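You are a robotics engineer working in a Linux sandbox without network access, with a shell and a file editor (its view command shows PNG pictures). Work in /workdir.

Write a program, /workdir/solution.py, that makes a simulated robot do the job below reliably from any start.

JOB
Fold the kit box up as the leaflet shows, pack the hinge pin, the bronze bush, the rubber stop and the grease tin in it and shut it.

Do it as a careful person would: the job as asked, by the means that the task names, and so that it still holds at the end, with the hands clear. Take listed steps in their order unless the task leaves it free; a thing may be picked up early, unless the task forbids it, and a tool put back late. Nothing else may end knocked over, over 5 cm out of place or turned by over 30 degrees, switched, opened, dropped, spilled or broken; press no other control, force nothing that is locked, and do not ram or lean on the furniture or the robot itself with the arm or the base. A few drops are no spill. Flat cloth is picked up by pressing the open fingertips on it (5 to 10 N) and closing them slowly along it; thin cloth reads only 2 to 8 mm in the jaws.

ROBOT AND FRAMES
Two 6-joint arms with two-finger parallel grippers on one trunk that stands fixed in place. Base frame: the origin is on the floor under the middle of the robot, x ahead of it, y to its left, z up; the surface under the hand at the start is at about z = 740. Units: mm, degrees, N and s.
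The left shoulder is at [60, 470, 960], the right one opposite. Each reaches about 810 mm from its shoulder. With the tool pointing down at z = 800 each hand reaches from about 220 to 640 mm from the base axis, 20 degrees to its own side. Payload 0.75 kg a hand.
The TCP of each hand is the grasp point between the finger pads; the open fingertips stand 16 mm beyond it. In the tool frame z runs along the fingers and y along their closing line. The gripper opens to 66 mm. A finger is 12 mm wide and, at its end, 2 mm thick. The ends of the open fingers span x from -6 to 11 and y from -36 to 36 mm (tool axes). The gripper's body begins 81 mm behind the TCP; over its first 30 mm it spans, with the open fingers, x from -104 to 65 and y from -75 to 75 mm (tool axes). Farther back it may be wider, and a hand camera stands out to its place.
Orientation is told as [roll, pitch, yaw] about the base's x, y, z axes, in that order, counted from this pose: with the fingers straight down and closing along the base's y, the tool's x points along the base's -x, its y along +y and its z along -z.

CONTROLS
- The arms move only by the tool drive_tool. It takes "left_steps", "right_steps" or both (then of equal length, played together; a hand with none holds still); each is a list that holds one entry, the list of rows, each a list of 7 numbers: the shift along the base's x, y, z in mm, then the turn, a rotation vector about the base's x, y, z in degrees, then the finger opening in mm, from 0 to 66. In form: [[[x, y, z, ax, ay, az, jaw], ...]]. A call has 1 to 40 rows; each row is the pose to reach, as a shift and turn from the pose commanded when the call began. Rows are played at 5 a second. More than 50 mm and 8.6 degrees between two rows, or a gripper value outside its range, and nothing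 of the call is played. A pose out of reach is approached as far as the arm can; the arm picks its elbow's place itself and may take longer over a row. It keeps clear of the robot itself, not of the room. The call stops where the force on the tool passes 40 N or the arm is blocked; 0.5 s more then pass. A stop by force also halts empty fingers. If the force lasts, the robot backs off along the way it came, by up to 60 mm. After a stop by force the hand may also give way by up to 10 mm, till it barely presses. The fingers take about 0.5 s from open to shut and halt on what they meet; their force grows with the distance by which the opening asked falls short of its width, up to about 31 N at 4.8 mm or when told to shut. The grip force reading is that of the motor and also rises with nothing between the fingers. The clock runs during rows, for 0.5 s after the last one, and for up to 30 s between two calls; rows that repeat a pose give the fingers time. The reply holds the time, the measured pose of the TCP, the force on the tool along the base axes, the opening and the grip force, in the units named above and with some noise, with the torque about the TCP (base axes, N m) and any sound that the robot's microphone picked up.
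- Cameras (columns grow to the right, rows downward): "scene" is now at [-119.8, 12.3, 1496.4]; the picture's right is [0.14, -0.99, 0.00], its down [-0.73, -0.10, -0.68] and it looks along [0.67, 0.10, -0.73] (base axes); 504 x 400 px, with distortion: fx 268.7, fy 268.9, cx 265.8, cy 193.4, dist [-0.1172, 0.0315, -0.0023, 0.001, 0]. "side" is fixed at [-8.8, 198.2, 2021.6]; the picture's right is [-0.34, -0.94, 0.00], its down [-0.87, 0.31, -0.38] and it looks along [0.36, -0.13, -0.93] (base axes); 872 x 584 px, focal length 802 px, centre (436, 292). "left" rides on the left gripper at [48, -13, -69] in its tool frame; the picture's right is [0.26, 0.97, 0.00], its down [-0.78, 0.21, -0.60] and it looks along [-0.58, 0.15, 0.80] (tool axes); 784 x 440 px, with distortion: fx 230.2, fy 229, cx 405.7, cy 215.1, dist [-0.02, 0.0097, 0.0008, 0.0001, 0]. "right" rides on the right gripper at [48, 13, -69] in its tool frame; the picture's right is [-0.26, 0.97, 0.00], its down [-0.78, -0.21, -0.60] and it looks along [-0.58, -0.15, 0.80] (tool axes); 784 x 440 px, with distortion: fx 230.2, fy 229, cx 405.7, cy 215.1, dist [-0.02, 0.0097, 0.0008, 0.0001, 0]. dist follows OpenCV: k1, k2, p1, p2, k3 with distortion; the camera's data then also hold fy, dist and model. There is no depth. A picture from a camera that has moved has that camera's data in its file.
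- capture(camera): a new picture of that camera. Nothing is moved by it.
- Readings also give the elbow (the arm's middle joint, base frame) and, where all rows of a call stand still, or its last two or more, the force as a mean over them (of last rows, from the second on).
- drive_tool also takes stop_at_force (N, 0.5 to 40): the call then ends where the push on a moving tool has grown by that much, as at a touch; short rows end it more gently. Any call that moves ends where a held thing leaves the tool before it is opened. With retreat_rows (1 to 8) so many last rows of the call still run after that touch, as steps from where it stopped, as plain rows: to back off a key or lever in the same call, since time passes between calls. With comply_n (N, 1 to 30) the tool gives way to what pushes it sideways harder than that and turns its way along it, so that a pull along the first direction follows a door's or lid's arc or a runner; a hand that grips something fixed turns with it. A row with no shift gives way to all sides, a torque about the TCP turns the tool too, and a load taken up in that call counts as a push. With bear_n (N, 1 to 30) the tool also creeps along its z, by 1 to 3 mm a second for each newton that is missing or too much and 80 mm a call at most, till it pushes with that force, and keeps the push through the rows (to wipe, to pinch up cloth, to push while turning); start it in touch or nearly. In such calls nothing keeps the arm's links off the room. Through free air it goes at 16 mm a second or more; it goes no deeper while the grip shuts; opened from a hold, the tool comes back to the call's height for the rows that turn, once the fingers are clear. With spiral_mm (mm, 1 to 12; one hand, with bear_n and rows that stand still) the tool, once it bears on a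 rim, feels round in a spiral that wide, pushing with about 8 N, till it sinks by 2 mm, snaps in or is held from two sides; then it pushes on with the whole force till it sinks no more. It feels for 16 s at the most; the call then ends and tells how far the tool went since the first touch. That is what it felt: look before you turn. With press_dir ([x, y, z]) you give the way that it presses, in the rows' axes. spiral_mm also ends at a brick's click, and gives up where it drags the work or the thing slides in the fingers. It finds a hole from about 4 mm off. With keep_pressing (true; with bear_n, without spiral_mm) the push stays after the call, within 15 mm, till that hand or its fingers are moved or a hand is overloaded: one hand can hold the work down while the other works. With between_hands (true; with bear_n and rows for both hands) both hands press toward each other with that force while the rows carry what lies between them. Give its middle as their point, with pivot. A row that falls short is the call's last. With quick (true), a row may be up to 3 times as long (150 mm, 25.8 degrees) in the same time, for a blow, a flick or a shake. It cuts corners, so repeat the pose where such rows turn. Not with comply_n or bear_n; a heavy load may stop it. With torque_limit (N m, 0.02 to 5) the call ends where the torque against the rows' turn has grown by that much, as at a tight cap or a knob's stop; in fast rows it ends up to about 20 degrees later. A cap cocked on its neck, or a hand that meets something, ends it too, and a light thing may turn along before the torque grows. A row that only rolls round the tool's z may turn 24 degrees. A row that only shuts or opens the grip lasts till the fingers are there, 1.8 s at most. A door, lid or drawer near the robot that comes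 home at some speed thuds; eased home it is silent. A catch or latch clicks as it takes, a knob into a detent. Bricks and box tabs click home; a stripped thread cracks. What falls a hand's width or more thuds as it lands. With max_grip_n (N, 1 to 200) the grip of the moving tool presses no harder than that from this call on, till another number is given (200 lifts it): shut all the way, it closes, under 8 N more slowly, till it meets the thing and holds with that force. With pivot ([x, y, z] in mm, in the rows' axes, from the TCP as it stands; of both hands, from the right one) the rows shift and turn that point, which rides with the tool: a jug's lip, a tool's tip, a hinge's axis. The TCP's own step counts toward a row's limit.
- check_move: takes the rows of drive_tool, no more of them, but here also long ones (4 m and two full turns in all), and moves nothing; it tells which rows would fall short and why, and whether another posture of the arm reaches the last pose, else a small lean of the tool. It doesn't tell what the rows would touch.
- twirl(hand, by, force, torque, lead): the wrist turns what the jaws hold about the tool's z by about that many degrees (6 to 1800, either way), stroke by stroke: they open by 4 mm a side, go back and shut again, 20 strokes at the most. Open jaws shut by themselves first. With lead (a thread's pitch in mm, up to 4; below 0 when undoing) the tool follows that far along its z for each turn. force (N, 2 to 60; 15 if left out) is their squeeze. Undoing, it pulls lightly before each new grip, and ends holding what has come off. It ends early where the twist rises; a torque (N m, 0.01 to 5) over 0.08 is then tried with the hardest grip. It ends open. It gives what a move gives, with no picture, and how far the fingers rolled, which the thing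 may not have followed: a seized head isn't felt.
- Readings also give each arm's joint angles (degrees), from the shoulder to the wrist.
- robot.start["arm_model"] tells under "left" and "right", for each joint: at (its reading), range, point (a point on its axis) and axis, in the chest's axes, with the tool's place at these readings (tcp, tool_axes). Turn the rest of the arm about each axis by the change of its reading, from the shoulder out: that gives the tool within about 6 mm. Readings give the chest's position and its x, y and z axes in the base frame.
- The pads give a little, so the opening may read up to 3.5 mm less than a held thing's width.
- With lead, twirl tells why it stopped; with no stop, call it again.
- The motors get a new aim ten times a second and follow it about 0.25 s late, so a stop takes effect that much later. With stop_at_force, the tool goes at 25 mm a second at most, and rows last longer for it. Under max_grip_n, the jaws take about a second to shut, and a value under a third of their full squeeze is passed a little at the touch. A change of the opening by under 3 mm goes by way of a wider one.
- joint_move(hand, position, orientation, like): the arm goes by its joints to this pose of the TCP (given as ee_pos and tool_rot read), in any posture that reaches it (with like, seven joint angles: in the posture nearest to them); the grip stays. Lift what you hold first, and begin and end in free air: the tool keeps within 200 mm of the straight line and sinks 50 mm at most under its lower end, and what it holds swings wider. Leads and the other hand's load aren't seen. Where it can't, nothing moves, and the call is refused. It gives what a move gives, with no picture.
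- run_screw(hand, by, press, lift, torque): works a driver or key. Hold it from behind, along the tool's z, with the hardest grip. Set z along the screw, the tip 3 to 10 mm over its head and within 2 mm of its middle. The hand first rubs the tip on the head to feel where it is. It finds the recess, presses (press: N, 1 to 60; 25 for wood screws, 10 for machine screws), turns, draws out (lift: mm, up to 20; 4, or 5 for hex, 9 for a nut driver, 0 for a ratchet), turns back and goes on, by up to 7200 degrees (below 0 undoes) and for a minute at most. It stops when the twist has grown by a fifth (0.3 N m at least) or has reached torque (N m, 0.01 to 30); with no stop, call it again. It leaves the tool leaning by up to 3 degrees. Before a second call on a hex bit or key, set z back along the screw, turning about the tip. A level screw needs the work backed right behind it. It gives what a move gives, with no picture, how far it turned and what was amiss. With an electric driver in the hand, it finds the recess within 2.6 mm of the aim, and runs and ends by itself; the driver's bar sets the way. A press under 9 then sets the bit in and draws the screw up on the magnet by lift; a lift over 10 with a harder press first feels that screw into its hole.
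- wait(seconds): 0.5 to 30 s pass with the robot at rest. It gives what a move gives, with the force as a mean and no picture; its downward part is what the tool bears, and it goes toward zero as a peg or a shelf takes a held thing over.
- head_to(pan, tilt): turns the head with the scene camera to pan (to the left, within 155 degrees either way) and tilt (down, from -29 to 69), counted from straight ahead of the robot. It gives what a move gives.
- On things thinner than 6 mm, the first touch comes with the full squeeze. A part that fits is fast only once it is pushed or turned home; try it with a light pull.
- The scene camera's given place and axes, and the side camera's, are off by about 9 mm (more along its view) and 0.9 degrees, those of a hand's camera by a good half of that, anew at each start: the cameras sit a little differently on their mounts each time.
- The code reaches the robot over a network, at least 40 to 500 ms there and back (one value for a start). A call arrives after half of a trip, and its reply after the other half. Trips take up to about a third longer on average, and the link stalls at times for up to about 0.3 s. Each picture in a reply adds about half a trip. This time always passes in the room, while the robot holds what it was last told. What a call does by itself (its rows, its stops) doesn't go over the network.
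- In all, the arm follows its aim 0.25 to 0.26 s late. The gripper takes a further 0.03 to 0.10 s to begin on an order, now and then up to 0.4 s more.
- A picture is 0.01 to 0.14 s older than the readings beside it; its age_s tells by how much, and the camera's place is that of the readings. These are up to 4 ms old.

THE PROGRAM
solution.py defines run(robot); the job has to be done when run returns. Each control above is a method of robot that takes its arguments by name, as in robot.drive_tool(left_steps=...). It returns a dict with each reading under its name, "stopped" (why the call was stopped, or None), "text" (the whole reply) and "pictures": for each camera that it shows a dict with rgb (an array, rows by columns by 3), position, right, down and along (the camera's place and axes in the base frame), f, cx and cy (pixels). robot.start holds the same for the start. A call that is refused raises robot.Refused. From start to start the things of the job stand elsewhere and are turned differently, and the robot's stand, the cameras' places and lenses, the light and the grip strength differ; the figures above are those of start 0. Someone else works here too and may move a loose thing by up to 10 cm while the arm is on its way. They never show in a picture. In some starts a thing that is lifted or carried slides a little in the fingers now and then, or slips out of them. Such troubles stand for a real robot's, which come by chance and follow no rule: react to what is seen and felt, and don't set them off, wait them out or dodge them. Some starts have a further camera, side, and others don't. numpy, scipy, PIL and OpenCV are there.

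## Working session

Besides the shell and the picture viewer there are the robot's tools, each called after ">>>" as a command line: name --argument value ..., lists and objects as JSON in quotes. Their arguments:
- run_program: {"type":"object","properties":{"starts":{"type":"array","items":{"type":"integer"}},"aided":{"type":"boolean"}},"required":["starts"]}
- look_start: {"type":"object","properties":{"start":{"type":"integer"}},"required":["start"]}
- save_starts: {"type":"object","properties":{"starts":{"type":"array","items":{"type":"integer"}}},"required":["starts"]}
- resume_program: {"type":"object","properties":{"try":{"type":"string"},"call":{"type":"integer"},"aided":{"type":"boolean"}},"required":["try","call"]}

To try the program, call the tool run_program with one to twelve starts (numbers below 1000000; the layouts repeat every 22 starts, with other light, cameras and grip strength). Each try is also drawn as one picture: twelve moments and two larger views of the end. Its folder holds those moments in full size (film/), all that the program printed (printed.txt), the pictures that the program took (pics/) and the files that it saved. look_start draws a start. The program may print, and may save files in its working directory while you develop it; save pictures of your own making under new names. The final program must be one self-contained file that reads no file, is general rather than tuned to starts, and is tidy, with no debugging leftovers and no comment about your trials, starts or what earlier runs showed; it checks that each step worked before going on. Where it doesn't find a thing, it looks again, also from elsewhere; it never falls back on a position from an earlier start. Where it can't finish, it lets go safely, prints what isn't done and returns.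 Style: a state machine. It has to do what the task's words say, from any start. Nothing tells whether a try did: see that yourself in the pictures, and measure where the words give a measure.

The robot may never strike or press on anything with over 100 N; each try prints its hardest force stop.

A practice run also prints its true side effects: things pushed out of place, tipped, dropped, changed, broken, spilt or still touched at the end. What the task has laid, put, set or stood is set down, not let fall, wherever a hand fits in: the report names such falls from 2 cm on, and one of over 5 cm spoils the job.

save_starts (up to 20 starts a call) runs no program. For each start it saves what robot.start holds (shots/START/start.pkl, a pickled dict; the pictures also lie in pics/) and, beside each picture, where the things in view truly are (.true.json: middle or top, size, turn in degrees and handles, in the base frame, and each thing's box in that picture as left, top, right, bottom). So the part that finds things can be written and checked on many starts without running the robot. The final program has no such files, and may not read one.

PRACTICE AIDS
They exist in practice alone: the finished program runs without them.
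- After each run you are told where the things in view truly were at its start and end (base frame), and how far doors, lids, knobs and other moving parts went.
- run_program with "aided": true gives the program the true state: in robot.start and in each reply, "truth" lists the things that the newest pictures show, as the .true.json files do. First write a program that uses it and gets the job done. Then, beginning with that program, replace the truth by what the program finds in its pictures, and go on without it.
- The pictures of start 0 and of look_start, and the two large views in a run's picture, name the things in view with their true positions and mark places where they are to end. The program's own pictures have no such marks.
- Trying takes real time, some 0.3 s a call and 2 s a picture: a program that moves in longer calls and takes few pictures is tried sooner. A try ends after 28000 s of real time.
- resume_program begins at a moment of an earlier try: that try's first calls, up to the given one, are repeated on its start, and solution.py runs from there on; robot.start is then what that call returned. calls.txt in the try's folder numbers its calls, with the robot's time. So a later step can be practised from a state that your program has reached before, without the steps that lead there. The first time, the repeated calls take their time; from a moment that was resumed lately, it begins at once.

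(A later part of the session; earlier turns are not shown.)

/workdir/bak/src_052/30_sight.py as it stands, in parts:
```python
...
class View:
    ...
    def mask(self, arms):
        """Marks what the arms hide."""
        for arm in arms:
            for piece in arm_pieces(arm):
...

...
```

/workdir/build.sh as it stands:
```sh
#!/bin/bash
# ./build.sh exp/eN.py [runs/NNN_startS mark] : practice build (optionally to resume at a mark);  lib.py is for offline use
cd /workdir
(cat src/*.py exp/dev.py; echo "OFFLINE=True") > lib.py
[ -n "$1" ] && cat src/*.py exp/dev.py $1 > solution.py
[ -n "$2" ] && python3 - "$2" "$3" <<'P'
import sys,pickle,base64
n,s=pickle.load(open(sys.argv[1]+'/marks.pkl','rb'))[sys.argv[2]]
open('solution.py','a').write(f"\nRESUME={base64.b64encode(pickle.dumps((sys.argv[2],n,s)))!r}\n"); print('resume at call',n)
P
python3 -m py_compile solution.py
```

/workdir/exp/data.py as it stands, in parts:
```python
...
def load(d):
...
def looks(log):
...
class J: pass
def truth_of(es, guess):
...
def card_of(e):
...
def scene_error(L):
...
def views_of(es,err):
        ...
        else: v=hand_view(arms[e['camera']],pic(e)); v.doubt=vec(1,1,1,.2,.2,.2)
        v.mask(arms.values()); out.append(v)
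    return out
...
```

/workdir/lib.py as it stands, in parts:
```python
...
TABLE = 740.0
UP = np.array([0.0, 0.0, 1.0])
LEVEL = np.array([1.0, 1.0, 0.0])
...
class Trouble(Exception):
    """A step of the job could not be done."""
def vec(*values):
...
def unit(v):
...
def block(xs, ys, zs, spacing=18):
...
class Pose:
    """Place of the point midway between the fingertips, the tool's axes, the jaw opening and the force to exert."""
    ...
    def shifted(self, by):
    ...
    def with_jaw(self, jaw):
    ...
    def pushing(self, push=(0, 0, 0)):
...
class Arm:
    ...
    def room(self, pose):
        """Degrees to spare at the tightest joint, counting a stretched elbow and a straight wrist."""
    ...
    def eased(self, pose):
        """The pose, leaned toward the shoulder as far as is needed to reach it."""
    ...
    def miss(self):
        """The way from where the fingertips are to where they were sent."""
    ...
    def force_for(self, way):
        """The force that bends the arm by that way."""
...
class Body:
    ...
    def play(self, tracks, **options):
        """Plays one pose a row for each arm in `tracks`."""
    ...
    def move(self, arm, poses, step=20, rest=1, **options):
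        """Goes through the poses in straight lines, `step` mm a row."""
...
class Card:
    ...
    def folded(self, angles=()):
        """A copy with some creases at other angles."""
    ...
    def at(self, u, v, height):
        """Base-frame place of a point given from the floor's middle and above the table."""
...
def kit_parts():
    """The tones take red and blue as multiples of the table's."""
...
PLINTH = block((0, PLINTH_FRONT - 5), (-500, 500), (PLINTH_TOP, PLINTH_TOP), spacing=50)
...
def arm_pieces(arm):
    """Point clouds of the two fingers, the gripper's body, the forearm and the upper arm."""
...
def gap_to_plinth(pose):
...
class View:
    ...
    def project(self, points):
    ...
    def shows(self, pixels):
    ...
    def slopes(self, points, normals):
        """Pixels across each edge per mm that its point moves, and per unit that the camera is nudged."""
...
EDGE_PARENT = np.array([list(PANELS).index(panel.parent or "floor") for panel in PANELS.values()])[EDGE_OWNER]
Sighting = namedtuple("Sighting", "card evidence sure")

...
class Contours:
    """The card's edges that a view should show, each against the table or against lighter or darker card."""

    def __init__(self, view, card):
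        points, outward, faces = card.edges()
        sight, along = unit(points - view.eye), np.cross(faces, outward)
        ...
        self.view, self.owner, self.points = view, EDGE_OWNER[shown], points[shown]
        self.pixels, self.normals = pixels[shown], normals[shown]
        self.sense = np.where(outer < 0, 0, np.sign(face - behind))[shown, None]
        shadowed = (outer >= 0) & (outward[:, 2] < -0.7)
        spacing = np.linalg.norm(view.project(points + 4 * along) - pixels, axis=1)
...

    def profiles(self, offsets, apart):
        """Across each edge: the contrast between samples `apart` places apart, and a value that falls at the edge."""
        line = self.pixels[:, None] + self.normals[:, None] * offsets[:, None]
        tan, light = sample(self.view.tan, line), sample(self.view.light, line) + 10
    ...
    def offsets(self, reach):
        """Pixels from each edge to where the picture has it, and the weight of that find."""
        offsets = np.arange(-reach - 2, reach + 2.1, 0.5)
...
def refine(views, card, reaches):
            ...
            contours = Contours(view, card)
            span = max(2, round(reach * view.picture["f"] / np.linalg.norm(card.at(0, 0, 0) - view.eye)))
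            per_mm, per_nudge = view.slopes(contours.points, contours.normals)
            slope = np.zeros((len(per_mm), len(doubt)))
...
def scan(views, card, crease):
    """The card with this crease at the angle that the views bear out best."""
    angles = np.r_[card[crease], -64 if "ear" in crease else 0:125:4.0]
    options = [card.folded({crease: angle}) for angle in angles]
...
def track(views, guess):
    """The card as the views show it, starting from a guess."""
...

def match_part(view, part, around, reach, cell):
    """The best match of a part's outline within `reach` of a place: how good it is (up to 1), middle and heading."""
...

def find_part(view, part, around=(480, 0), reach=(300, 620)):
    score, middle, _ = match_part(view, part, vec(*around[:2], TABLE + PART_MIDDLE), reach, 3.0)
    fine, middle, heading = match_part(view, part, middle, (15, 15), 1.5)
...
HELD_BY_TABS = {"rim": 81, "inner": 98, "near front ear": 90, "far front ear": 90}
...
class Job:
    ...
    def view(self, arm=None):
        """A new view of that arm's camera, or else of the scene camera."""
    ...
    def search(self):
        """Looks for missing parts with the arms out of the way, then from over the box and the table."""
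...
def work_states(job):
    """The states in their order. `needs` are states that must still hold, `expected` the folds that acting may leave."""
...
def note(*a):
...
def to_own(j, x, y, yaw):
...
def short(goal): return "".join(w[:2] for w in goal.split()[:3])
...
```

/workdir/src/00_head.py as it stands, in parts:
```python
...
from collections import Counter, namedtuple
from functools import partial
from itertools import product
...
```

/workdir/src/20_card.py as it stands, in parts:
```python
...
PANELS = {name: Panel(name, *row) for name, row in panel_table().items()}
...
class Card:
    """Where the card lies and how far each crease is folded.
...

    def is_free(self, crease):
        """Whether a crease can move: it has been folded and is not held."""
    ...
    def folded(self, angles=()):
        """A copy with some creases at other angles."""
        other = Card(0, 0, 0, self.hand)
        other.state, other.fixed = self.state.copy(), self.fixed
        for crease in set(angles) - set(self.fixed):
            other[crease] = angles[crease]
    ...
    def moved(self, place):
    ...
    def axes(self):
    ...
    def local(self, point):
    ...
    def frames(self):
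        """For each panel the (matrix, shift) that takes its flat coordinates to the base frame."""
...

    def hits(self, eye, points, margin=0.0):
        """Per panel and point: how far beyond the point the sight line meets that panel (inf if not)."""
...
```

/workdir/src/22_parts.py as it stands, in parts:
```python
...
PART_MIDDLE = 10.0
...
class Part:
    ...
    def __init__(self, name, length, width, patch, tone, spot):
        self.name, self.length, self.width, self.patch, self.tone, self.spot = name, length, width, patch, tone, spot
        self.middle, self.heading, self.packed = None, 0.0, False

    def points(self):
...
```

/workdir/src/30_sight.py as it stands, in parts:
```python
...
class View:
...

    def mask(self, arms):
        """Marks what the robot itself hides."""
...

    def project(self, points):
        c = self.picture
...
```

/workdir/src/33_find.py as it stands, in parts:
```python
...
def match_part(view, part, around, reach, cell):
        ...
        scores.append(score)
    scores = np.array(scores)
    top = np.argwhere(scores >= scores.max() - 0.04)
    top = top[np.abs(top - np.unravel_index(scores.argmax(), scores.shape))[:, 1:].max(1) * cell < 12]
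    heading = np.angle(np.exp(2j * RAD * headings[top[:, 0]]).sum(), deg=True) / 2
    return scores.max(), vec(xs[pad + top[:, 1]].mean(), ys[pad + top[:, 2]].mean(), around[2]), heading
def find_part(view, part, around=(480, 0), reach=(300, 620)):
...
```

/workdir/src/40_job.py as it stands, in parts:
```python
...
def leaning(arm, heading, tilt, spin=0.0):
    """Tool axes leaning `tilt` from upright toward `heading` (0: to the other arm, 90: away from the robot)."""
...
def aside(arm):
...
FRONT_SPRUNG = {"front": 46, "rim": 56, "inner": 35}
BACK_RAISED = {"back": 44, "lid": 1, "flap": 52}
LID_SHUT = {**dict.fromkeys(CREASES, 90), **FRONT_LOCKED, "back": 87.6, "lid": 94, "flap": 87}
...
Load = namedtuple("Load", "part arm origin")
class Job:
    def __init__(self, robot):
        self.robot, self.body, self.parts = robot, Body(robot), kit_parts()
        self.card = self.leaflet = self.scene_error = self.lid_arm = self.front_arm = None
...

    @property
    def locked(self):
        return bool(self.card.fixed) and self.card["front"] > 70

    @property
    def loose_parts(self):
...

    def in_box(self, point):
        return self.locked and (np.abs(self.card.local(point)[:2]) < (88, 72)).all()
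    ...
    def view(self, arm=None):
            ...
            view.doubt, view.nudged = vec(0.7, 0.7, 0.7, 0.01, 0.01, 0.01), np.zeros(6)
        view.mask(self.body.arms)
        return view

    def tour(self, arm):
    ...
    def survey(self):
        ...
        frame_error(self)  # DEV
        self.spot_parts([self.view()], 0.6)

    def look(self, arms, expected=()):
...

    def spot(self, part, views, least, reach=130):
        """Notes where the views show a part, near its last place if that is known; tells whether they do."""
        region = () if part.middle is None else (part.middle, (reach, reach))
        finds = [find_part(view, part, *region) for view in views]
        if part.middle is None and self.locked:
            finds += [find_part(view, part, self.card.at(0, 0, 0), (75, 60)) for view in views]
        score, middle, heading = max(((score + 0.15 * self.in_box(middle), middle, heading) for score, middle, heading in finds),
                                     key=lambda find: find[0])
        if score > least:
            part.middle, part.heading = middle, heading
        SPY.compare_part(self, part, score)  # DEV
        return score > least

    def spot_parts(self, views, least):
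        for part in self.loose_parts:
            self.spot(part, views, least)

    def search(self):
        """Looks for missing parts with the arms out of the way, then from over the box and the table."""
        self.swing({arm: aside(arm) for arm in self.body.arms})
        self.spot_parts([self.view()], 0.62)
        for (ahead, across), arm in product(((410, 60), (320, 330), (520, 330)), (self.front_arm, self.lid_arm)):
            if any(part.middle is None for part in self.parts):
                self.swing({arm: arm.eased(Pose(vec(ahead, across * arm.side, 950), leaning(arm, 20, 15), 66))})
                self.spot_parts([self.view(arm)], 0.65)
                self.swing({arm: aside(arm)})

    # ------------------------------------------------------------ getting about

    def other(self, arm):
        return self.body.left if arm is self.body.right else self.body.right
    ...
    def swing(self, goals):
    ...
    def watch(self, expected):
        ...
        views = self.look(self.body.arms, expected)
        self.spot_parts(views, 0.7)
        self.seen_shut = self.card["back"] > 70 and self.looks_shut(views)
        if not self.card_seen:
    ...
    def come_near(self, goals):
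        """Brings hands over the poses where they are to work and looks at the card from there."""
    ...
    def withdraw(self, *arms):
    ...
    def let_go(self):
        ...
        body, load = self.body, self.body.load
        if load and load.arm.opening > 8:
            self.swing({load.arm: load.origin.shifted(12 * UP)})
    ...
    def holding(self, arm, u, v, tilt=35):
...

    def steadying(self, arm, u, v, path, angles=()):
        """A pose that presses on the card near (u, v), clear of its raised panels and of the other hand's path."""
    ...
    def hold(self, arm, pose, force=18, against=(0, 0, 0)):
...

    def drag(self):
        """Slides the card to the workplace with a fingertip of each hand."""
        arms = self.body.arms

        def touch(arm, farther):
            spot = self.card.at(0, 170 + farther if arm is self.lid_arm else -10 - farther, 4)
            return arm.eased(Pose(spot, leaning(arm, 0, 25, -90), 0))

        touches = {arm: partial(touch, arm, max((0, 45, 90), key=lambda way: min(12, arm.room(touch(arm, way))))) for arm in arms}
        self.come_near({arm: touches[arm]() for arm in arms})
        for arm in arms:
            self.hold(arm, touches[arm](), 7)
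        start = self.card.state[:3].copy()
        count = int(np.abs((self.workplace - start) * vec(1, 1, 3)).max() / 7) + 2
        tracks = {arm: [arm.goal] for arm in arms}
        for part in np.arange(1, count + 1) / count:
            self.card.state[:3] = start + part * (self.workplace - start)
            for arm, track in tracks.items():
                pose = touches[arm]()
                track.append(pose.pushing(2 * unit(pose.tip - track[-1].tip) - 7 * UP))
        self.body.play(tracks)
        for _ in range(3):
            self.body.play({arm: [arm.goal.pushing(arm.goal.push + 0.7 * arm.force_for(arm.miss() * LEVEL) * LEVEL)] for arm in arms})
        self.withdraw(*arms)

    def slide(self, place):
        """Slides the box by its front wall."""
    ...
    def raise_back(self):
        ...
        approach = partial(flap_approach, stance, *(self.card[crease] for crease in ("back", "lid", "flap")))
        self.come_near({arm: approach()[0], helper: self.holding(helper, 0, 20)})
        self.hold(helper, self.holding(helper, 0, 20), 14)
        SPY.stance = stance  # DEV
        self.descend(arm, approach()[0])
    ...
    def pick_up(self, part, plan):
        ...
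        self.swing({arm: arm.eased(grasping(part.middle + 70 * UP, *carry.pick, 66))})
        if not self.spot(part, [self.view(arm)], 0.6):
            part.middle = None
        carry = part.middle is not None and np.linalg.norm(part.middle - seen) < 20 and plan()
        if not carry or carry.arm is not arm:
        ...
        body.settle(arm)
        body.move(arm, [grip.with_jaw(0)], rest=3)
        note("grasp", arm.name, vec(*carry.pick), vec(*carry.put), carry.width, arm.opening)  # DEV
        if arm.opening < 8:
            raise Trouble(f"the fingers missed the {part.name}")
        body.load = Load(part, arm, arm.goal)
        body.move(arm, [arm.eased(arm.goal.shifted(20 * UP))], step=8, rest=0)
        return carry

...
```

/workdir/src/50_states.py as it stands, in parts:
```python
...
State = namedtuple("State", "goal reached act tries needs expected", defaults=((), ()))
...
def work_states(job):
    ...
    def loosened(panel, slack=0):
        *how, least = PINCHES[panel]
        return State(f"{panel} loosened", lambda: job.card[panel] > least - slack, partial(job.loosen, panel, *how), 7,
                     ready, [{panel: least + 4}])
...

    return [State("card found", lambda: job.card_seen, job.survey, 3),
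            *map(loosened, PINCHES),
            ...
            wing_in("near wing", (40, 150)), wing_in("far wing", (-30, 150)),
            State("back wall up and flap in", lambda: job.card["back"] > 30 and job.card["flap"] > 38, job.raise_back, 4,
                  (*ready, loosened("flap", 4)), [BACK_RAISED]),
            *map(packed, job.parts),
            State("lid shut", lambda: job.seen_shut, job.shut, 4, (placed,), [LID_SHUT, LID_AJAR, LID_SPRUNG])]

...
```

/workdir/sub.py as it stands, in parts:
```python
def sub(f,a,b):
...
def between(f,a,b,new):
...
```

```bash
cd /workdir && cp -r src bak/src_054 && python3 - <<'P'
from sub import *
f='src/32_track.py'
sub(f,'''        self.pixels, self.normals = pixels[shown], normals[shown]
''','''        self.pixels, self.normals = pixels[shown], normals[shown]
        self.stride = np.maximum(1, NEAR / np.linalg.norm(self.points - view.eye, axis=1))[:, None]
''')
sub(f,'''        line = self.pixels[:, None] + self.normals[:, None] * offsets[:, None]''','''        line = self.pixels[:, None] + (self.stride * self.normals)[:, None] * offsets[:, None]''')
sub(f,'''view.slopes(contours.points, contours.normals)''','''view.slopes(contours.points, contours.normals / contours.stride)''')
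sub(f,'''np.linalg.norm(card.at(0, 0, 0) - view.eye)))''','''max(NEAR, np.linalg.norm(card.at(0, 0, 0) - view.eye))))''')
sub(f,'''Sighting = namedtuple''','''NEAR = 250
Sighting = namedtuple''')
sub(f,'''-64 if "ear" in crease else 0:125:4.0]''','''-62 if "ear" in crease else 2:125:4.0]''')
sub(f,'''    """The card's edges that a view should show, each against the table or against lighter or darker card."""
''','''    """The card's edges that a view should show, each against the table or against lighter or darker card.

    Across edges that are closer to the camera than NEAR, it counts in strides of more than a pixel."""
''')
sub(f,'"""Pixels from each edge','"""Strides from each edge')
P
./build.sh; cat > exp/t16.py <<'P'
from data import *
import lib, os
from multiprocessing import Pool
class F:
    def __getattr__(s,k): return (lambda *a: None) if k!='parts' else kit_parts()
EXP={short(s.goal):s.expected for s in work_states(F())}
def one(a):
    d,near,tags=a; lib.NEAR=near; L=looks(load(d)); err=scene_error(L); out=[]
    for k,es in L.items():
        tag=es[0]['tag'] or 'xx'
        if len(es)!=3 or not es[0]['frame_error'] or not re.search(tags,tag) or (k+1 in L and L[k+1][0]['tag']==tag): continue
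        card=card_of(es[0]); tr,known=truth_of(es,card); vs=views_of(es,err)
        if card['rim']==81: card.fixed=tuple(HELD_BY_TABS)
        R=[track(vs,card.folded(a)) for a in (*EXP.get(tag[:-1],()),{})]; b=max(R,key=lambda r:r[1])
        out.append((d,k,tag,b.card.state[:3]-tr.state[:3],{n:(b.card[n],tr[n]) for n in known if abs(tr[n])>1},b.sure))
    return out
if __name__=='__main__':
    ds=[d for d in sorted(os.listdir('../runs')) if re.search(sys.argv[1],d)]
    for near in map(float,sys.argv[3:]):
        R=sum(Pool(2).map(one,[(d,near,sys.argv[2]) for d in ds]),[]); E=np.array([a-b for r in R for a,b in r[4].values()]); P=np.array([r[3] for r in R])
        print('NEAR',near,len(R),'pos',P.mean(0),P.std(0),'median',np.median(abs(E)).round(2),'>4:',(abs(E)>4).sum(),'>8:',(abs(E)>8).sum(),'unsure',sum(not r[5] for r in R))
        print('  ','; '.join(f"{r[0][2:3]}/{r[0][9:]} {r[1]} {r[2]} "+' '.join(f"{n}:{a:.0f}/{b:.0f}" for n,(a,b) in r[4].items() if abs(a-b)>8) for r in R if any(abs(a-b)>8 for a,b in r[4].values()))[:900])
P
cd exp && time OMP_NUM_THREADS=1 OPENBLAS_NUM_THREADS=1 python3 t16.py '^05[34]' 'bawaup' 1 180 250 320
```

```text
NEAR 1.0 22 pos [-0.6  0.7  0. ] [0.7 5.5 0.1] median 0.66 >4: 8 >8: 4 unsure 0
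   4/30 61 bawaup0 flap:33/52 far wing:113/98; 4/39 58 bawaup0 flap:2/52 far wing:113/98
NEAR 180.0 22 pos [-0.6  0.7  0. ] [0.7 5.5 0.1] median 0.62 >4: 8 >8: 4 unsure 0
   4/30 61 bawaup0 flap:5/52 far wing:114/98; 4/39 58 bawaup0 flap:2/52 far wing:114/98
NEAR 250.0 22 pos [-0.6  0.7  0. ] [0.7 5.3 0.1] median 0.67 >4: 5 >8: 4 unsure 0
   4/30 61 bawaup0 far wing:112/98; 4/35 65 bawaup1 far wing:111/97; 4/39 58 bawaup0 flap:30/52 far wing:115/98
NEAR 320.0 22 pos [-0.6  0.7  0. ] [0.7 5.4 0.1] median 0.6 >4: 4 >8: 4 unsure 0
   3/26 72 bawaup0 flap:6/52 near wing:123/96 far wing:123/98; 4/35 65 bawaup1 far wing:111/97
real	2m43.405s
user	5m12.766s
sys	0m0.610s
```

```bash
cd /workdir && python3 - <<'P'
from sub import *
sub('src/40_job.py','''BACK_RAISED = {"back": 44, "lid": 1, "flap": 52}''','''BACK_RAISED = [{"back": back, "lid": 0.1, "flap": 52} for back in (39, 42, 45)]''')
sub('src/50_states.py','[BACK_RAISED]','BACK_RAISED')
P
./build.sh; cd exp && time OMP_NUM_THREADS=1 OPENBLAS_NUM_THREADS=1 python3 t16.py '^05[34]' 'bawaup' 1 250
```

```text
NEAR 1.0 22 pos [-0.7  0.6  0. ] [0.7 5.3 0.1] median 0.64 >4: 0 >8: 0 unsure 0
   
NEAR 250.0 22 pos [-0.7  0.6  0. ] [0.7 5.3 0.1] median 0.66 >4: 0 >8: 0 unsure 0
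   
real	1m47.953s
user	3m27.741s
sys	0m0.306s
```

```bash
cd /workdir/exp && time OMP_NUM_THREADS=1 OPENBLAS_NUM_THREADS=1 python3 t16.py '^053_start2[356]|^054_start(30|35|39|41|43)' '^(?!bawaup|lish|.{4}pa)' 1 250
```

```text
NEAR 1.0 183 pos [-0.1  1.  -0. ] [0.6 7.5 0.1] median 0.91 >4: 35 >8: 22 unsure 3
   3/23 58 frwalo0 inner:117/99 rim:58/80; 3/25 48 fasiup0 far front ear:-29/-17; 3/25 60 frwalo0 inner:118/99 rim:57/80; 3/26 62 frwalo0 inner:7/99 rim:57/80; 4/30 53 frwalo0 far front ear:42/87 near front ear:26/88; 4/30 63 fllo1 front:18/90 near wing:106/96 flap:0/52; 4/30 65 bowire1 flap:108/52; 4/39 60 fllo1 front:20/90 far wing:123/98 flap:14/52; 4/39 62 bowire2 far wing:112/98 flap:0/52; 4/39 64 fllo2 front:2/90 near wing:106/96 flap:14/52; 4/39 66 bowire3 flap:100/52
NEAR 250.0 183 pos [-0.1  1.  -0. ] [0.6 7.5 0.1] median 0.91 >4: 35 >8: 22 unsure 3
   3/23 58 frwalo0 inner:117/99 rim:58/80; 3/25 48 fasiup0 far front ear:-29/-17; 3/25 60 frwalo0 inner:118/99 rim:57/80; 3/26 62 frwalo0 inner:7/99 rim:57/80; 4/30 53 frwalo0 far front ear:42/87 near front ear:26/88; 4/30 63 fllo1 front:18/90 near wing:106/96 flap:0/52; 4/30 65 bowire1 flap:107/52; 4/39 60 fllo1 front:20/90 far wing:123/98 flap:14/52; 4/39 62 bowire2 far wing:113/98 flap:0/52; 4/39 64 fllo2 front:2/90 near wing:106/96 flap:14/52; 4/39 66 bowire3 flap:101/52
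real	3m5.223s
user	6m5.541s
sys	0m0.742s
```

```bash
cd /workdir && cp bak/src_054/32_track.py src/ && python3 - <<'P'
from sub import *
sub('src/32_track.py','''-64 if "ear" in crease else 0:125:4.0]''','''-62 if "ear" in crease else 2:125:4.0]''')
f='src/40_job.py'
between(f,'    def drag(self):','    def slide(self, place):','''    def drag(self):
        """Slides the card to the workplace with a fingertip of each hand; the one with the longer way presses harder."""
        arms, card, goal = self.body.arms, self.card, self.card.moved(self.workplace)

        def touch(arm, v):
            return arm.eased(Pose(card.at(0, v, 4), leaning(arm, 0, 25, -90), 0))

        spots = {arm: max(choices, key=lambda v: min(12, arm.room(touch(arm, v)), gap_to_plinth(touch(arm, v))))
                 for arm, choices in ((self.lid_arm, (245, 205, 165)), (self.front_arm, (-10, -55, -100)))}
        self.come_near({arm: touch(arm, spots[arm]) for arm in arms})
        ways = {arm: np.linalg.norm(goal.at(0, v, 0) - card.at(0, v, 0)) for arm, v in spots.items()}
        forces = {arm: 4 + 6 * way / max(ways.values()) for arm, way in ways.items()}
        for arm in arms:
            self.hold(arm, touch(arm, spots[arm]), forces[arm])
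        tracks = {arm: [arm.goal] for arm in arms}
        for card.state[:3] in np.linspace(card.state[:3], self.workplace, int(max(ways.values()) / 7) + 3)[1:]:
            for arm, track in tracks.items():
                pose = touch(arm, spots[arm])
                track.append(pose.pushing(forces[arm] * (0.3 * unit(pose.tip - track[-1].tip) - UP)))
        self.body.play(tracks)
        for _ in range(3):
            self.body.play({arm: [arm.goal.pushing(arm.goal.push + 0.7 * arm.force_for(arm.miss() * LEVEL) * LEVEL)] for arm in arms})
        self.withdraw(*arms)

''')
sub(f,'''        self.come_near({arm: approach()[0], helper: self.holding(helper, 0, 20)})
        self.hold(helper, self.holding(helper, 0, 20), 14)
''','''        self.come_near({arm: approach()[0], helper: self.holding_inside(helper)})
        self.hold(helper, self.holding_inside(helper), 14)
''')
sub(f,'''    def steadying(self''','''    def holding_inside(self, arm):
        """A steep pose that presses on the box's floor, or else on the broadest part that lies there."""
        part = max(self.parts, key=lambda part: (part.packed, part.width))
        if part.packed:
            return self.holding(arm, *self.card.local(part.middle)[:2], 22).shifted(2 * PART_MIDDLE * UP)
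        return self.holding(arm, 0, 10, 22)

    def steadying(self''')
# spotting
between(f,'    def spot(self, part','    # ------------------------------------------------------------ getting about','''    def spot(self, part, views, least, reach=130):
        """Notes where the views show a part, near its last place if that is known; tells whether they do."""
        region = () if part.middle is None else (part.middle, (reach, reach))
        finds = [find_part(view, part, *region) for view in views]
        if part.middle is None and self.locked:
            finds += [find_part(view, part, self.card.at(0, 0, 0), (75, 60)) for view in views]
        score, middle, heading = max(((score + 0.15 * self.in_box(middle), middle, heading) for score, middle, heading in finds),
                                     key=lambda find: find[0])
        if score > least:
            part.middle, part.heading = middle, heading
        SPY.compare_part(self, part, score)  # DEV
        return score > least

    def search(self):
        """Looks for missing parts with the arms out of the way, then from over the box and the table."""
        self.swing({arm: aside(arm) for arm in self.body.arms})
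        scene = self.view()
        for part in self.missing_parts:
            self.spot(part, [scene], 0.62)
        for (ahead, across), arm in product(((410, 60), (320, 330), (520, 330)), (self.front_arm, self.lid_arm)):
            if self.missing_parts:
                self.swing({arm: arm.eased(Pose(vec(ahead, across * arm.side, 950), leaning(arm, 20, 15), 66))})
                view = self.view(arm)
                self.swing({arm: aside(arm)})
                for part in self.missing_parts:
                    self.spot(part, [view], 0.65)
        for part in self.missing_parts:
            part.mistaken.clear()

''')
sub(f,'''    def in_box(self, point):''','''    @property
    def missing_parts(self):
        return [part for part in self.parts if part.middle is None]

    def in_box(self, point):''')
sub(f,'''        self.spot_parts([self.view()], 0.6)
''','')
sub(f,'''        self.spot_parts(views, 0.7)
''','''        for part in self.loose_parts:
            if part.middle is not None:
                self.spot(part, views, 0.7)
''')
sub(f,'''        if not self.spot(part, [self.view(arm)], 0.6):
            part.middle = None
''','''        if not self.spot(part, [self.view(arm)], 0.6):
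            part.rule_out()
''')
sub(f,'''        body.move(arm, [grip.with_jaw(0)], rest=3)
''','''        body.move(arm, [wide.pushing(-2 * UP), grip.pushing(-3 * UP).with_jaw(0)], rest=3)
''')
sub(f,'''        if arm.opening < 8:
            raise Trouble(f"the fingers missed the {part.name}")
        body.load = Load(part, arm, arm.goal)
        body.move(arm, [arm.eased(arm.goal.shifted(20 * UP))], step=8, rest=0)
''','''        note("  . tips", arm.pose.tip[2] - TABLE, arm.force)  # DEV
        if not part.fills(arm.opening):
            part.rule_out()
            raise Trouble(f"the fingers missed the {part.name}")
        body.load = Load(part, arm, grip.with_jaw(0))
        body.move(arm, [arm.eased(body.load.origin.shifted(20 * UP))], step=8, rest=0)
''')
sub(f,'''        if arm.opening < 8:
            raise Trouble(f"the {part.name} has left''','''        if not part.fills(arm.opening):
            raise Trouble(f"the {part.name} has left''')
sub(f,'if load and load.arm.opening > 8:','if load and load.part.fills(load.arm.opening):')
f='src/22_parts.py'
sub(f,'''        self.middle, self.heading, self.packed = None, 0.0, False
''','''        self.middle, self.heading, self.packed, self.mistaken = None, 0.0, False, []

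    def rule_out(self):
        """The part is not where it seemed to be."""
        self.mistaken.append(self.middle)
        self.middle = None

    def fills(self, opening):
        return opening > self.width - 6
''')
f='src/33_find.py'
sub(f,'''    scores = np.array(scores)
''','''    scores = np.array(scores)
    for x, y, _ in part.mistaken:
        scores[:, np.hypot(xs[pad:-pad, None] - x, ys[pad:-pad] - y) < part.length / 2] = 0
''')
f='src/50_states.py'
sub(f,'lambda: job.card[panel] > least - slack,','lambda: job.card.slope(panel) > least - slack,')
sub(f,'''    return [State("card found"''','''    def back_up(least_flap):
        return State("back wall up and flap in", lambda: job.card["back"] > 25 and job.card["flap"] > least_flap, job.raise_back, 4,
                     (*ready, loosened("flap", 4)), BACK_RAISED)

    return [State("card found"''')
between(f,'''            State("back wall up and flap in", lambda: job.card["back"] > 30''','''            *map(packed''','''            back_up(38),
''')
sub(f,'job.shut, 4, (placed,),','job.shut, 4, (placed, back_up(0)),')
sub('src/20_card.py','''    def is_free(self''','''    def slope(self, panel):
        """The sum of the folds from the floor to a panel."""
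        return 0 if panel == "floor" else self[panel] + self.slope(PANELS[panel].parent)

    def is_free(self''')
P
./build.sh; cat shots/0/pics/*scene*.true.json | python3 -c "
import json,sys
d=json.load(sys.stdin); d=d if isinstance(d,list) else list(d.values())[0]
for t in d:
    if 'kit' not in t['name']: print(t)"
```

```text
Traceback (most recent call last):
  File "<string>", line 4, in <module>
    for t in d:
             ^
TypeError: 'float' object is not iterable
```

```bash
cd /workdir && python3 - <<'P'
from sub import *
f='src/40_job.py'
sub(f,'''            part.rule_out()
            raise Trouble(f"the fingers missed''','''            raise Trouble(f"the fingers missed''')
between(f,'        region = () if part','        score, middle, heading = max','''        regions = [(part.middle, (reach, reach))]
        if part.middle is None:
            regions = [((480, 0), (300, 620), part.mistaken), (self.card.state[:2], (75, 60), part.mistaken)]
        finds = [find_part(view, part, *region) for view in views for region in regions]
''')
between(f,'    def search(self):','    # ------------------------------------------------------------ getting about','''    def search(self):
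        """Looks for missing parts, again with the arms out of the way, and then from over the box and the table."""
        views = [self.view()]
        self.swing({arm: aside(arm) for arm in self.body.arms})
        views.append(self.view())
        if all([self.spot(part, views, 0.7) for part in self.missing_parts]):
            return
        for arm in self.body.arms:
            for ahead, across in ((320, 330), (410, 60), (520, 330)):
                self.swing({arm: arm.eased(Pose(vec(ahead, across * arm.side, 950), leaning(arm, 20, 15), 66))})
                views.append(self.view(arm))
            self.swing({arm: aside(arm)})
        for part in self.missing_parts:
            if not self.spot(part, views, 0.6):
                part.mistaken.clear()

''')
f='src/33_find.py'
sub(f,'in part.mistaken:','in ruled_out:')
sub(f,'def match_part(view, part, around, reach, cell):','def match_part(view, part, around, reach, cell, ruled_out=()):')
sub(f,'''def find_part(view, part, around=(480, 0), reach=(300, 620)):
    score, middle, _ = match_part(view, part, vec(*around[:2], TABLE + PART_MIDDLE), reach, 3.0)''','''def find_part(view, part, around, reach, ruled_out=()):
    score, middle, _ = match_part(view, part, vec(*around[:2], TABLE + PART_MIDDLE), reach, 3.0, ruled_out)''')
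P
./build.sh; cat > exp/t17.py <<'P'
from data import *
import lib, os
from multiprocessing import Pool
def one(d):
    log=load(d); L=looks(log); err=scene_error(L); out=[]; true={}
    for k,es in L.items():
        for e in es: true.update(e['true'])
        tag=es[0]['tag'] or 'xx'
        if not es[0]['frame_error'] or not re.search(sys.argv[2],tag) or (tag!='cafo0' and k+1 in L and L[k+1][0]['tag']==tag): continue
        j=J(); j.frame_error=es[0]['frame_error']
        for e,v in zip(es,views_of(es,err)):
            for p in kit_parts():
                at=to_own(j,*true[p.name]['centre'][:2],0); ro=[at+vec(a,b,0) for a in (-20,0,20) for b in (-20,0,20)]
                vis=v.shows(v.project(vec(*at[:2],750)+block((-25,25),(-25,25),(0,0)))).all()
                f=find_part(v,p,(480,0),(300,620),ro)
                out.append((e['camera']=='scene',p.name,find_part(v,p,at,(9,9))[0] if vis else np.nan,f[0],f"{d[2:3]}/{d[9:]}:{k}{e['camera'][0]}@{f[1][0]:.0f},{f[1][1]:.0f}"))
    return out
if __name__=='__main__':
    R=sum(Pool(2).map(one,[d for d in sorted(os.listdir('../runs')) if re.search(sys.argv[1],d)]),[])
    for sc in (True,False):
        for p in kit_parts():
            r=[x for x in R if x[0]==sc and x[1]==p.name]; t=np.array([x[2] for x in r]); f=np.array([x[3] for x in r])
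            print('scene' if sc else 'hand',p.name,np.isfinite(t).sum(),'true',(100*np.nanpercentile(t,(0,10,50))).round(),'false',(100*np.percentile(f,(50,90,100))).round(),[r[i][4] for i in np.argsort(-f)[:3]])
P
cd exp; export OMP_NUM_THREADS=1 OPENBLAS_NUM_THREADS=1; time python3 t17.py '^05[34]' 'cafo0|bawaup0'
```

```text
scene hinge pin 18 true [63. 72. 97.] false [49. 60. 64.] ['4/30:61s@676,-179', '4/36:16s@672,-140', '4/36:60s@672,-137']
scene bronze bush 17 true [74. 76. 81.] false [34. 62. 65.] ['4/40:61s@525,6', '3/27:60s@522,-21', '4/41:60s@515,8']
scene rubber stop 20 true [92. 94. 97.] false [52. 73. 78.] ['4/30:61s@307,-95', '3/28:61s@328,5', '4/40:61s@326,3']
scene grease tin 26 true [53. 89. 94.] false [19. 36. 39.] ['3/27:16s@644,-205', '3/23:16s@339,-351', '3/23:68s@339,-351']
hand hinge pin 18 true [ 0. 19. 88.] false [56. 82. 93.] ['4/37:56l@315,-122', '4/36:60l@317,-118', '4/33:60r@264,127']
hand bronze bush 30 true [ 2. 87. 95.] false [40. 64. 69.] ['4/37:56r@524,-61', '4/43:59l@514,-38', '3/25:66r@515,-60']
hand rubber stop 19 true [ 0. 81. 93.] false [59. 66. 73.] ['3/31:56l@339,153', '3/24:60l@293,-139', '3/25:66l@323,125']
hand grease tin 22 true [ 0. 88. 96.] false [22. 36. 46.] ['3/25:66r@710,-71', '3/24:60l@630,-10', '3/27:16r@718,18']
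real	0m32.810s
user	1m0.672s
sys	0m0.231s
```

```bash
cd /workdir && python3 - <<'P'
from sub import *
between('src/30_sight.py','    def mask(self, arms):','    def project(','''    def without(self, pieces):
        """A copy that leaves out what these point clouds hide."""
        view, hidden = copy(self), np.zeros_like(self.hidden)
        for piece in pieces:
            pixels = self.project(piece[(piece - self.eye) @ self.axes[:, 2] > 5])
            if len(pixels) and np.linalg.norm(piece - self.eye, axis=1).min() > 16:
                cv2.fillConvexPoly(hidden, cv2.convexHull(pixels.round().astype(np.int32)), 1)
        view.hidden = self.hidden + cv2.dilate(hidden, np.ones((2 * margin + 1,) * 2))
        return view

'''.replace('pieces):','pieces, margin):').replace('hide."""','hide, with a margin in pixels."""'))
sub('src/30_sight.py','self.robot','self.hidden')
sub('src/00_head.py','from functools','from copy import copy\nfrom functools')
f='src/40_job.py'
sub(f,'''        view.mask(self.body.arms)
        return view
''','''        return view.without([PLINTH, *arm_pieces(self.body.left), *arm_pieces(self.body.right)], 3)
''')
sub(f,'find_part(view, part, *region) for view','find_part(view.without(self.card.walls(), 1), part, *region) for view')
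sub('src/20_card.py','''    def hits(self''','''    def walls(self):
        """The corners of each panel that stands up."""
        return [PANELS[name].corners @ matrix.T + shift for name, (matrix, shift) in self.frames().items() if self.slope(name) > 60]

    def hits(self''')
sub('src/20_card.py','''        other = Card(0, 0, 0, self.hand)
        other.state, other.fixed = self.state.copy(), self.fixed
''','''        other = copy(self)
        other.state = self.state.copy()
''')
sub('exp/data.py','v.mask(arms.values()); out.append(v)','out.append(v.without([PLINTH]+[p for a in arms.values() for p in arm_pieces(a)],3))')
sub('exp/data.py','v.robot','v.hidden')
sub('exp/t17.py','''            for p in kit''','''            v=v.without(truth_of(es,card_of(L[k+1][0]))[0].walls(),1)
            for p in kit''')
P
./build.sh; cd exp; export OMP_NUM_THREADS=1 OPENBLAS_NUM_THREADS=1; time python3 t17.py '^05[34]' 'cafo0|bawaup0'
```

```text
scene hinge pin 17 true [63. 71. 97.] false [49. 60. 66.] ['4/30:61s@678,-187', '4/36:60s@672,-136', '4/36:16s@672,-140']
scene bronze bush 17 true [74. 76. 81.] false [26. 31. 34.] ['4/37:16s@357,277', '3/24:16s@359,124', '4/40:16s@366,-301']
scene rubber stop 20 true [92. 94. 97.] false [49. 58. 61.] ['3/28:16s@340,-329', '3/26:16s@388,-330', '4/33:60s@303,85']
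scene grease tin 21 true [87. 91. 94.] false [18. 36. 39.] ['3/27:16s@644,-205', '3/23:16s@339,-351', '3/23:68s@339,-351']
hand hinge pin 18 true [ 0. 18. 88.] false [53. 68. 85.] ['3/24:60l@262,-144', '4/38:61r@274,135', '4/33:60r@264,129']
hand bronze bush 30 true [ 2. 87. 95.] false [35. 39. 42.] ['4/43:59l@337,-328', '4/41:60r@188,-52', '4/34:16l@327,-357']
hand rubber stop 19 true [ 0. 81. 93.] false [56. 63. 69.] ['3/27:16l@276,187', '3/29:16r@324,-230', '3/28:16r@369,-335']
hand grease tin 22 true [ 0. 88. 96.] false [18. 35. 45.] ['3/25:66r@710,-71', '3/27:16r@718,18', '3/26:16r@760,-84']
real	0m32.763s
user	1m0.619s
sys	0m0.290s
```

```bash
cd /workdir && sed -i 's/if self.slope(name) > 60\]/if self.slope(name) > 30]/' src/20_card.py && ./build.sh; cd exp; export OMP_NUM_THREADS=1 OPENBLAS_NUM_THREADS=1; python3 t17.py '^05[34]' 'bawaup0' | grep -E "pin|stop"; cat > t11.py <<'P'
from data import *
import os
for d in sorted(os.listdir('../runs')):
    if d[:3] not in sys.argv[1:]: continue
    L=looks(load(d)); err=scene_error(L); out=[]
    for k,es in L.items():
        e=es[0]; parts=[p for p in kit_parts() if short(p.name+' packed')==(e['tag'] or 'x')[:-1]]
        if not parts or e['camera']=='scene': continue
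        p=parts[0]; t=e['true'].get(p.name)
        if not t: continue
        j=J(); j.frame_error=e['frame_error']; at=to_own(j,*t['centre'][:2],t['yaw']); v=views_of(es[:1],err)[0]; r=(25,25) if t['centre'][2]>752 else (130,130)
        s0=find_part(v,p,at,r)[0]; s,m,h=find_part(v.without(card_of(e).walls(),1),p,at,r); out.append(f"{p.name.split()[1][0]}{100*s0:.0f}>{100*s:.0f}/{np.linalg.norm((m-at)[:2]):.0f}")
    print(d,' '.join(out))
P
python3 t11.py 053 054
```

```text
scene hinge pin 8 true [63. 86. 98.] false [41. 60. 67.] ['4/30:61s@678,-187', '4/36:60s@672,-139', '4/39:58s@610,-61']
scene rubber stop 10 true [92. 94. 97.] false [48. 51. 56.] ['4/41:60s@371,-301', '4/37:56s@280,426', '4/33:60s@301,89']
hand hinge pin 8 true [16. 18. 89.] false [54. 70. 84.] ['4/38:61r@274,137', '3/24:60l@262,-142', '4/33:60r@264,129']
hand rubber stop 8 true [90. 90. 93.] false [56. 63. 66.] ['3/28:61l@368,-329', '4/37:56r@277,-190', '3/24:60r@448,-158']
053_start23 p93>92/5 p55>53/9 b97>97/3 b83>83/2 s89>88/3 s99>95/2 t96>96/3 t87>82/1
053_start24 p95>95/6 p83>83/15 b91>91/3 b81>81/4 s91>91/3 s100>100/1 t90>90/4 t99>94/0
053_start25 p99>99/6 p66>66/12 b97>97/4 b49>49/4 s89>86/5 s74>100/4 t95>95/1 t96>95/5
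053_start26 p88>88/6 p95>95/9 b98>98/3 b78>78/4 s85>85/4 s100>98/1 t94>94/2 t99>93/1
053_start27 p94>94/7 p98>98/7 b97>97/4 b77>77/1 s91>91/3 s100>100/1 t96>96/4 t98>96/0
053_start28 p95>94/3 p59>59/9 b97>97/2 b86>85/3 s90>90/7 s99>100/1 t96>96/1 t83>74/2
053_start29 p89>89/6 p98>98/6 p76>76/13 b97>97/1 b56>56/4 s98>98/2 s98>98/1 t95>95/1 t96>96/2
053_start31 p92>92/8 p78>80/5 b98>98/2 b74>73/3 s97>97/6 s100>100/4 t72>72/5 t96>93/4
054_start30 p86>86/10 p86>73/11 p98>95/8 b95>95/2 b59>59/2 s97>97/1 s100>100/2 t94>94/1 t96>95/2
054_start33 p90>90/7 p83>82/6 b97>97/1 b74>74/2 s93>93/3 s100>100/1 s98>100/1 t85>85/3 t98>97/0
054_start34 
054_start35 p80>80/11 p51>50/10 b97>97/3 b76>89/5 b74>85/4 s95>95/4 s77>98/2 t95>95/3 t56>37/2
054_start36 p84>84/3 p15>15/151 p0>0/194 p0>0/194 p9>9/138 p0>0/194 p0>0/194 p0>0/194 p0>0/194 p0>0/194
054_start37 p96>96/8 p67>67/11 b98>98/1 b70>83/1 s94>94/2 s99>99/3 s99>97/1 t96>96/2 t96>96/3
054_start38 p98>98/9 p69>69/11 b95>95/6 b52>52/5 s98>98/2 s100>98/2 t96>96/1 t90>90/3 t93>93/4
054_start39 p89>89/6 p78>78/4 b98>98/1 b97>97/1 b69>67/2 s94>94/2 s100>98/0 t96>96/1 t97>97/1 t89>89/1 t95>93/2
054_start40 p87>87/3 p91>91/7 p85>86/6 b98>98/4 b77>77/2 s91>91/6 s90>90/5 s98>98/2 t96>96/3 t96>94/2
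054_start41 p76>76/9 p76>77/6 b98>98/2 b73>78/2 s97>97/3 s98>98/1 t87>87/1 t77>77/1 t83>79/4
054_start42 p93>93/4 p76>76/14 b97>97/2 b90>90/2 s97>97/1 s100>100/2 t94>94/2 t95>95/2
054_start43 p99>99/10 p64>64/13 b90>90/3 b97>98/3 b73>87/7 s89>89/2 s96>100/2 t94>94/0 t95>94/1
```

```bash
cd /workdir && echo 'UNTIL = "fasilo"; MOST = 3' > exp/part.py && ./build.sh exp/part.py
```

```text
(no output)
```

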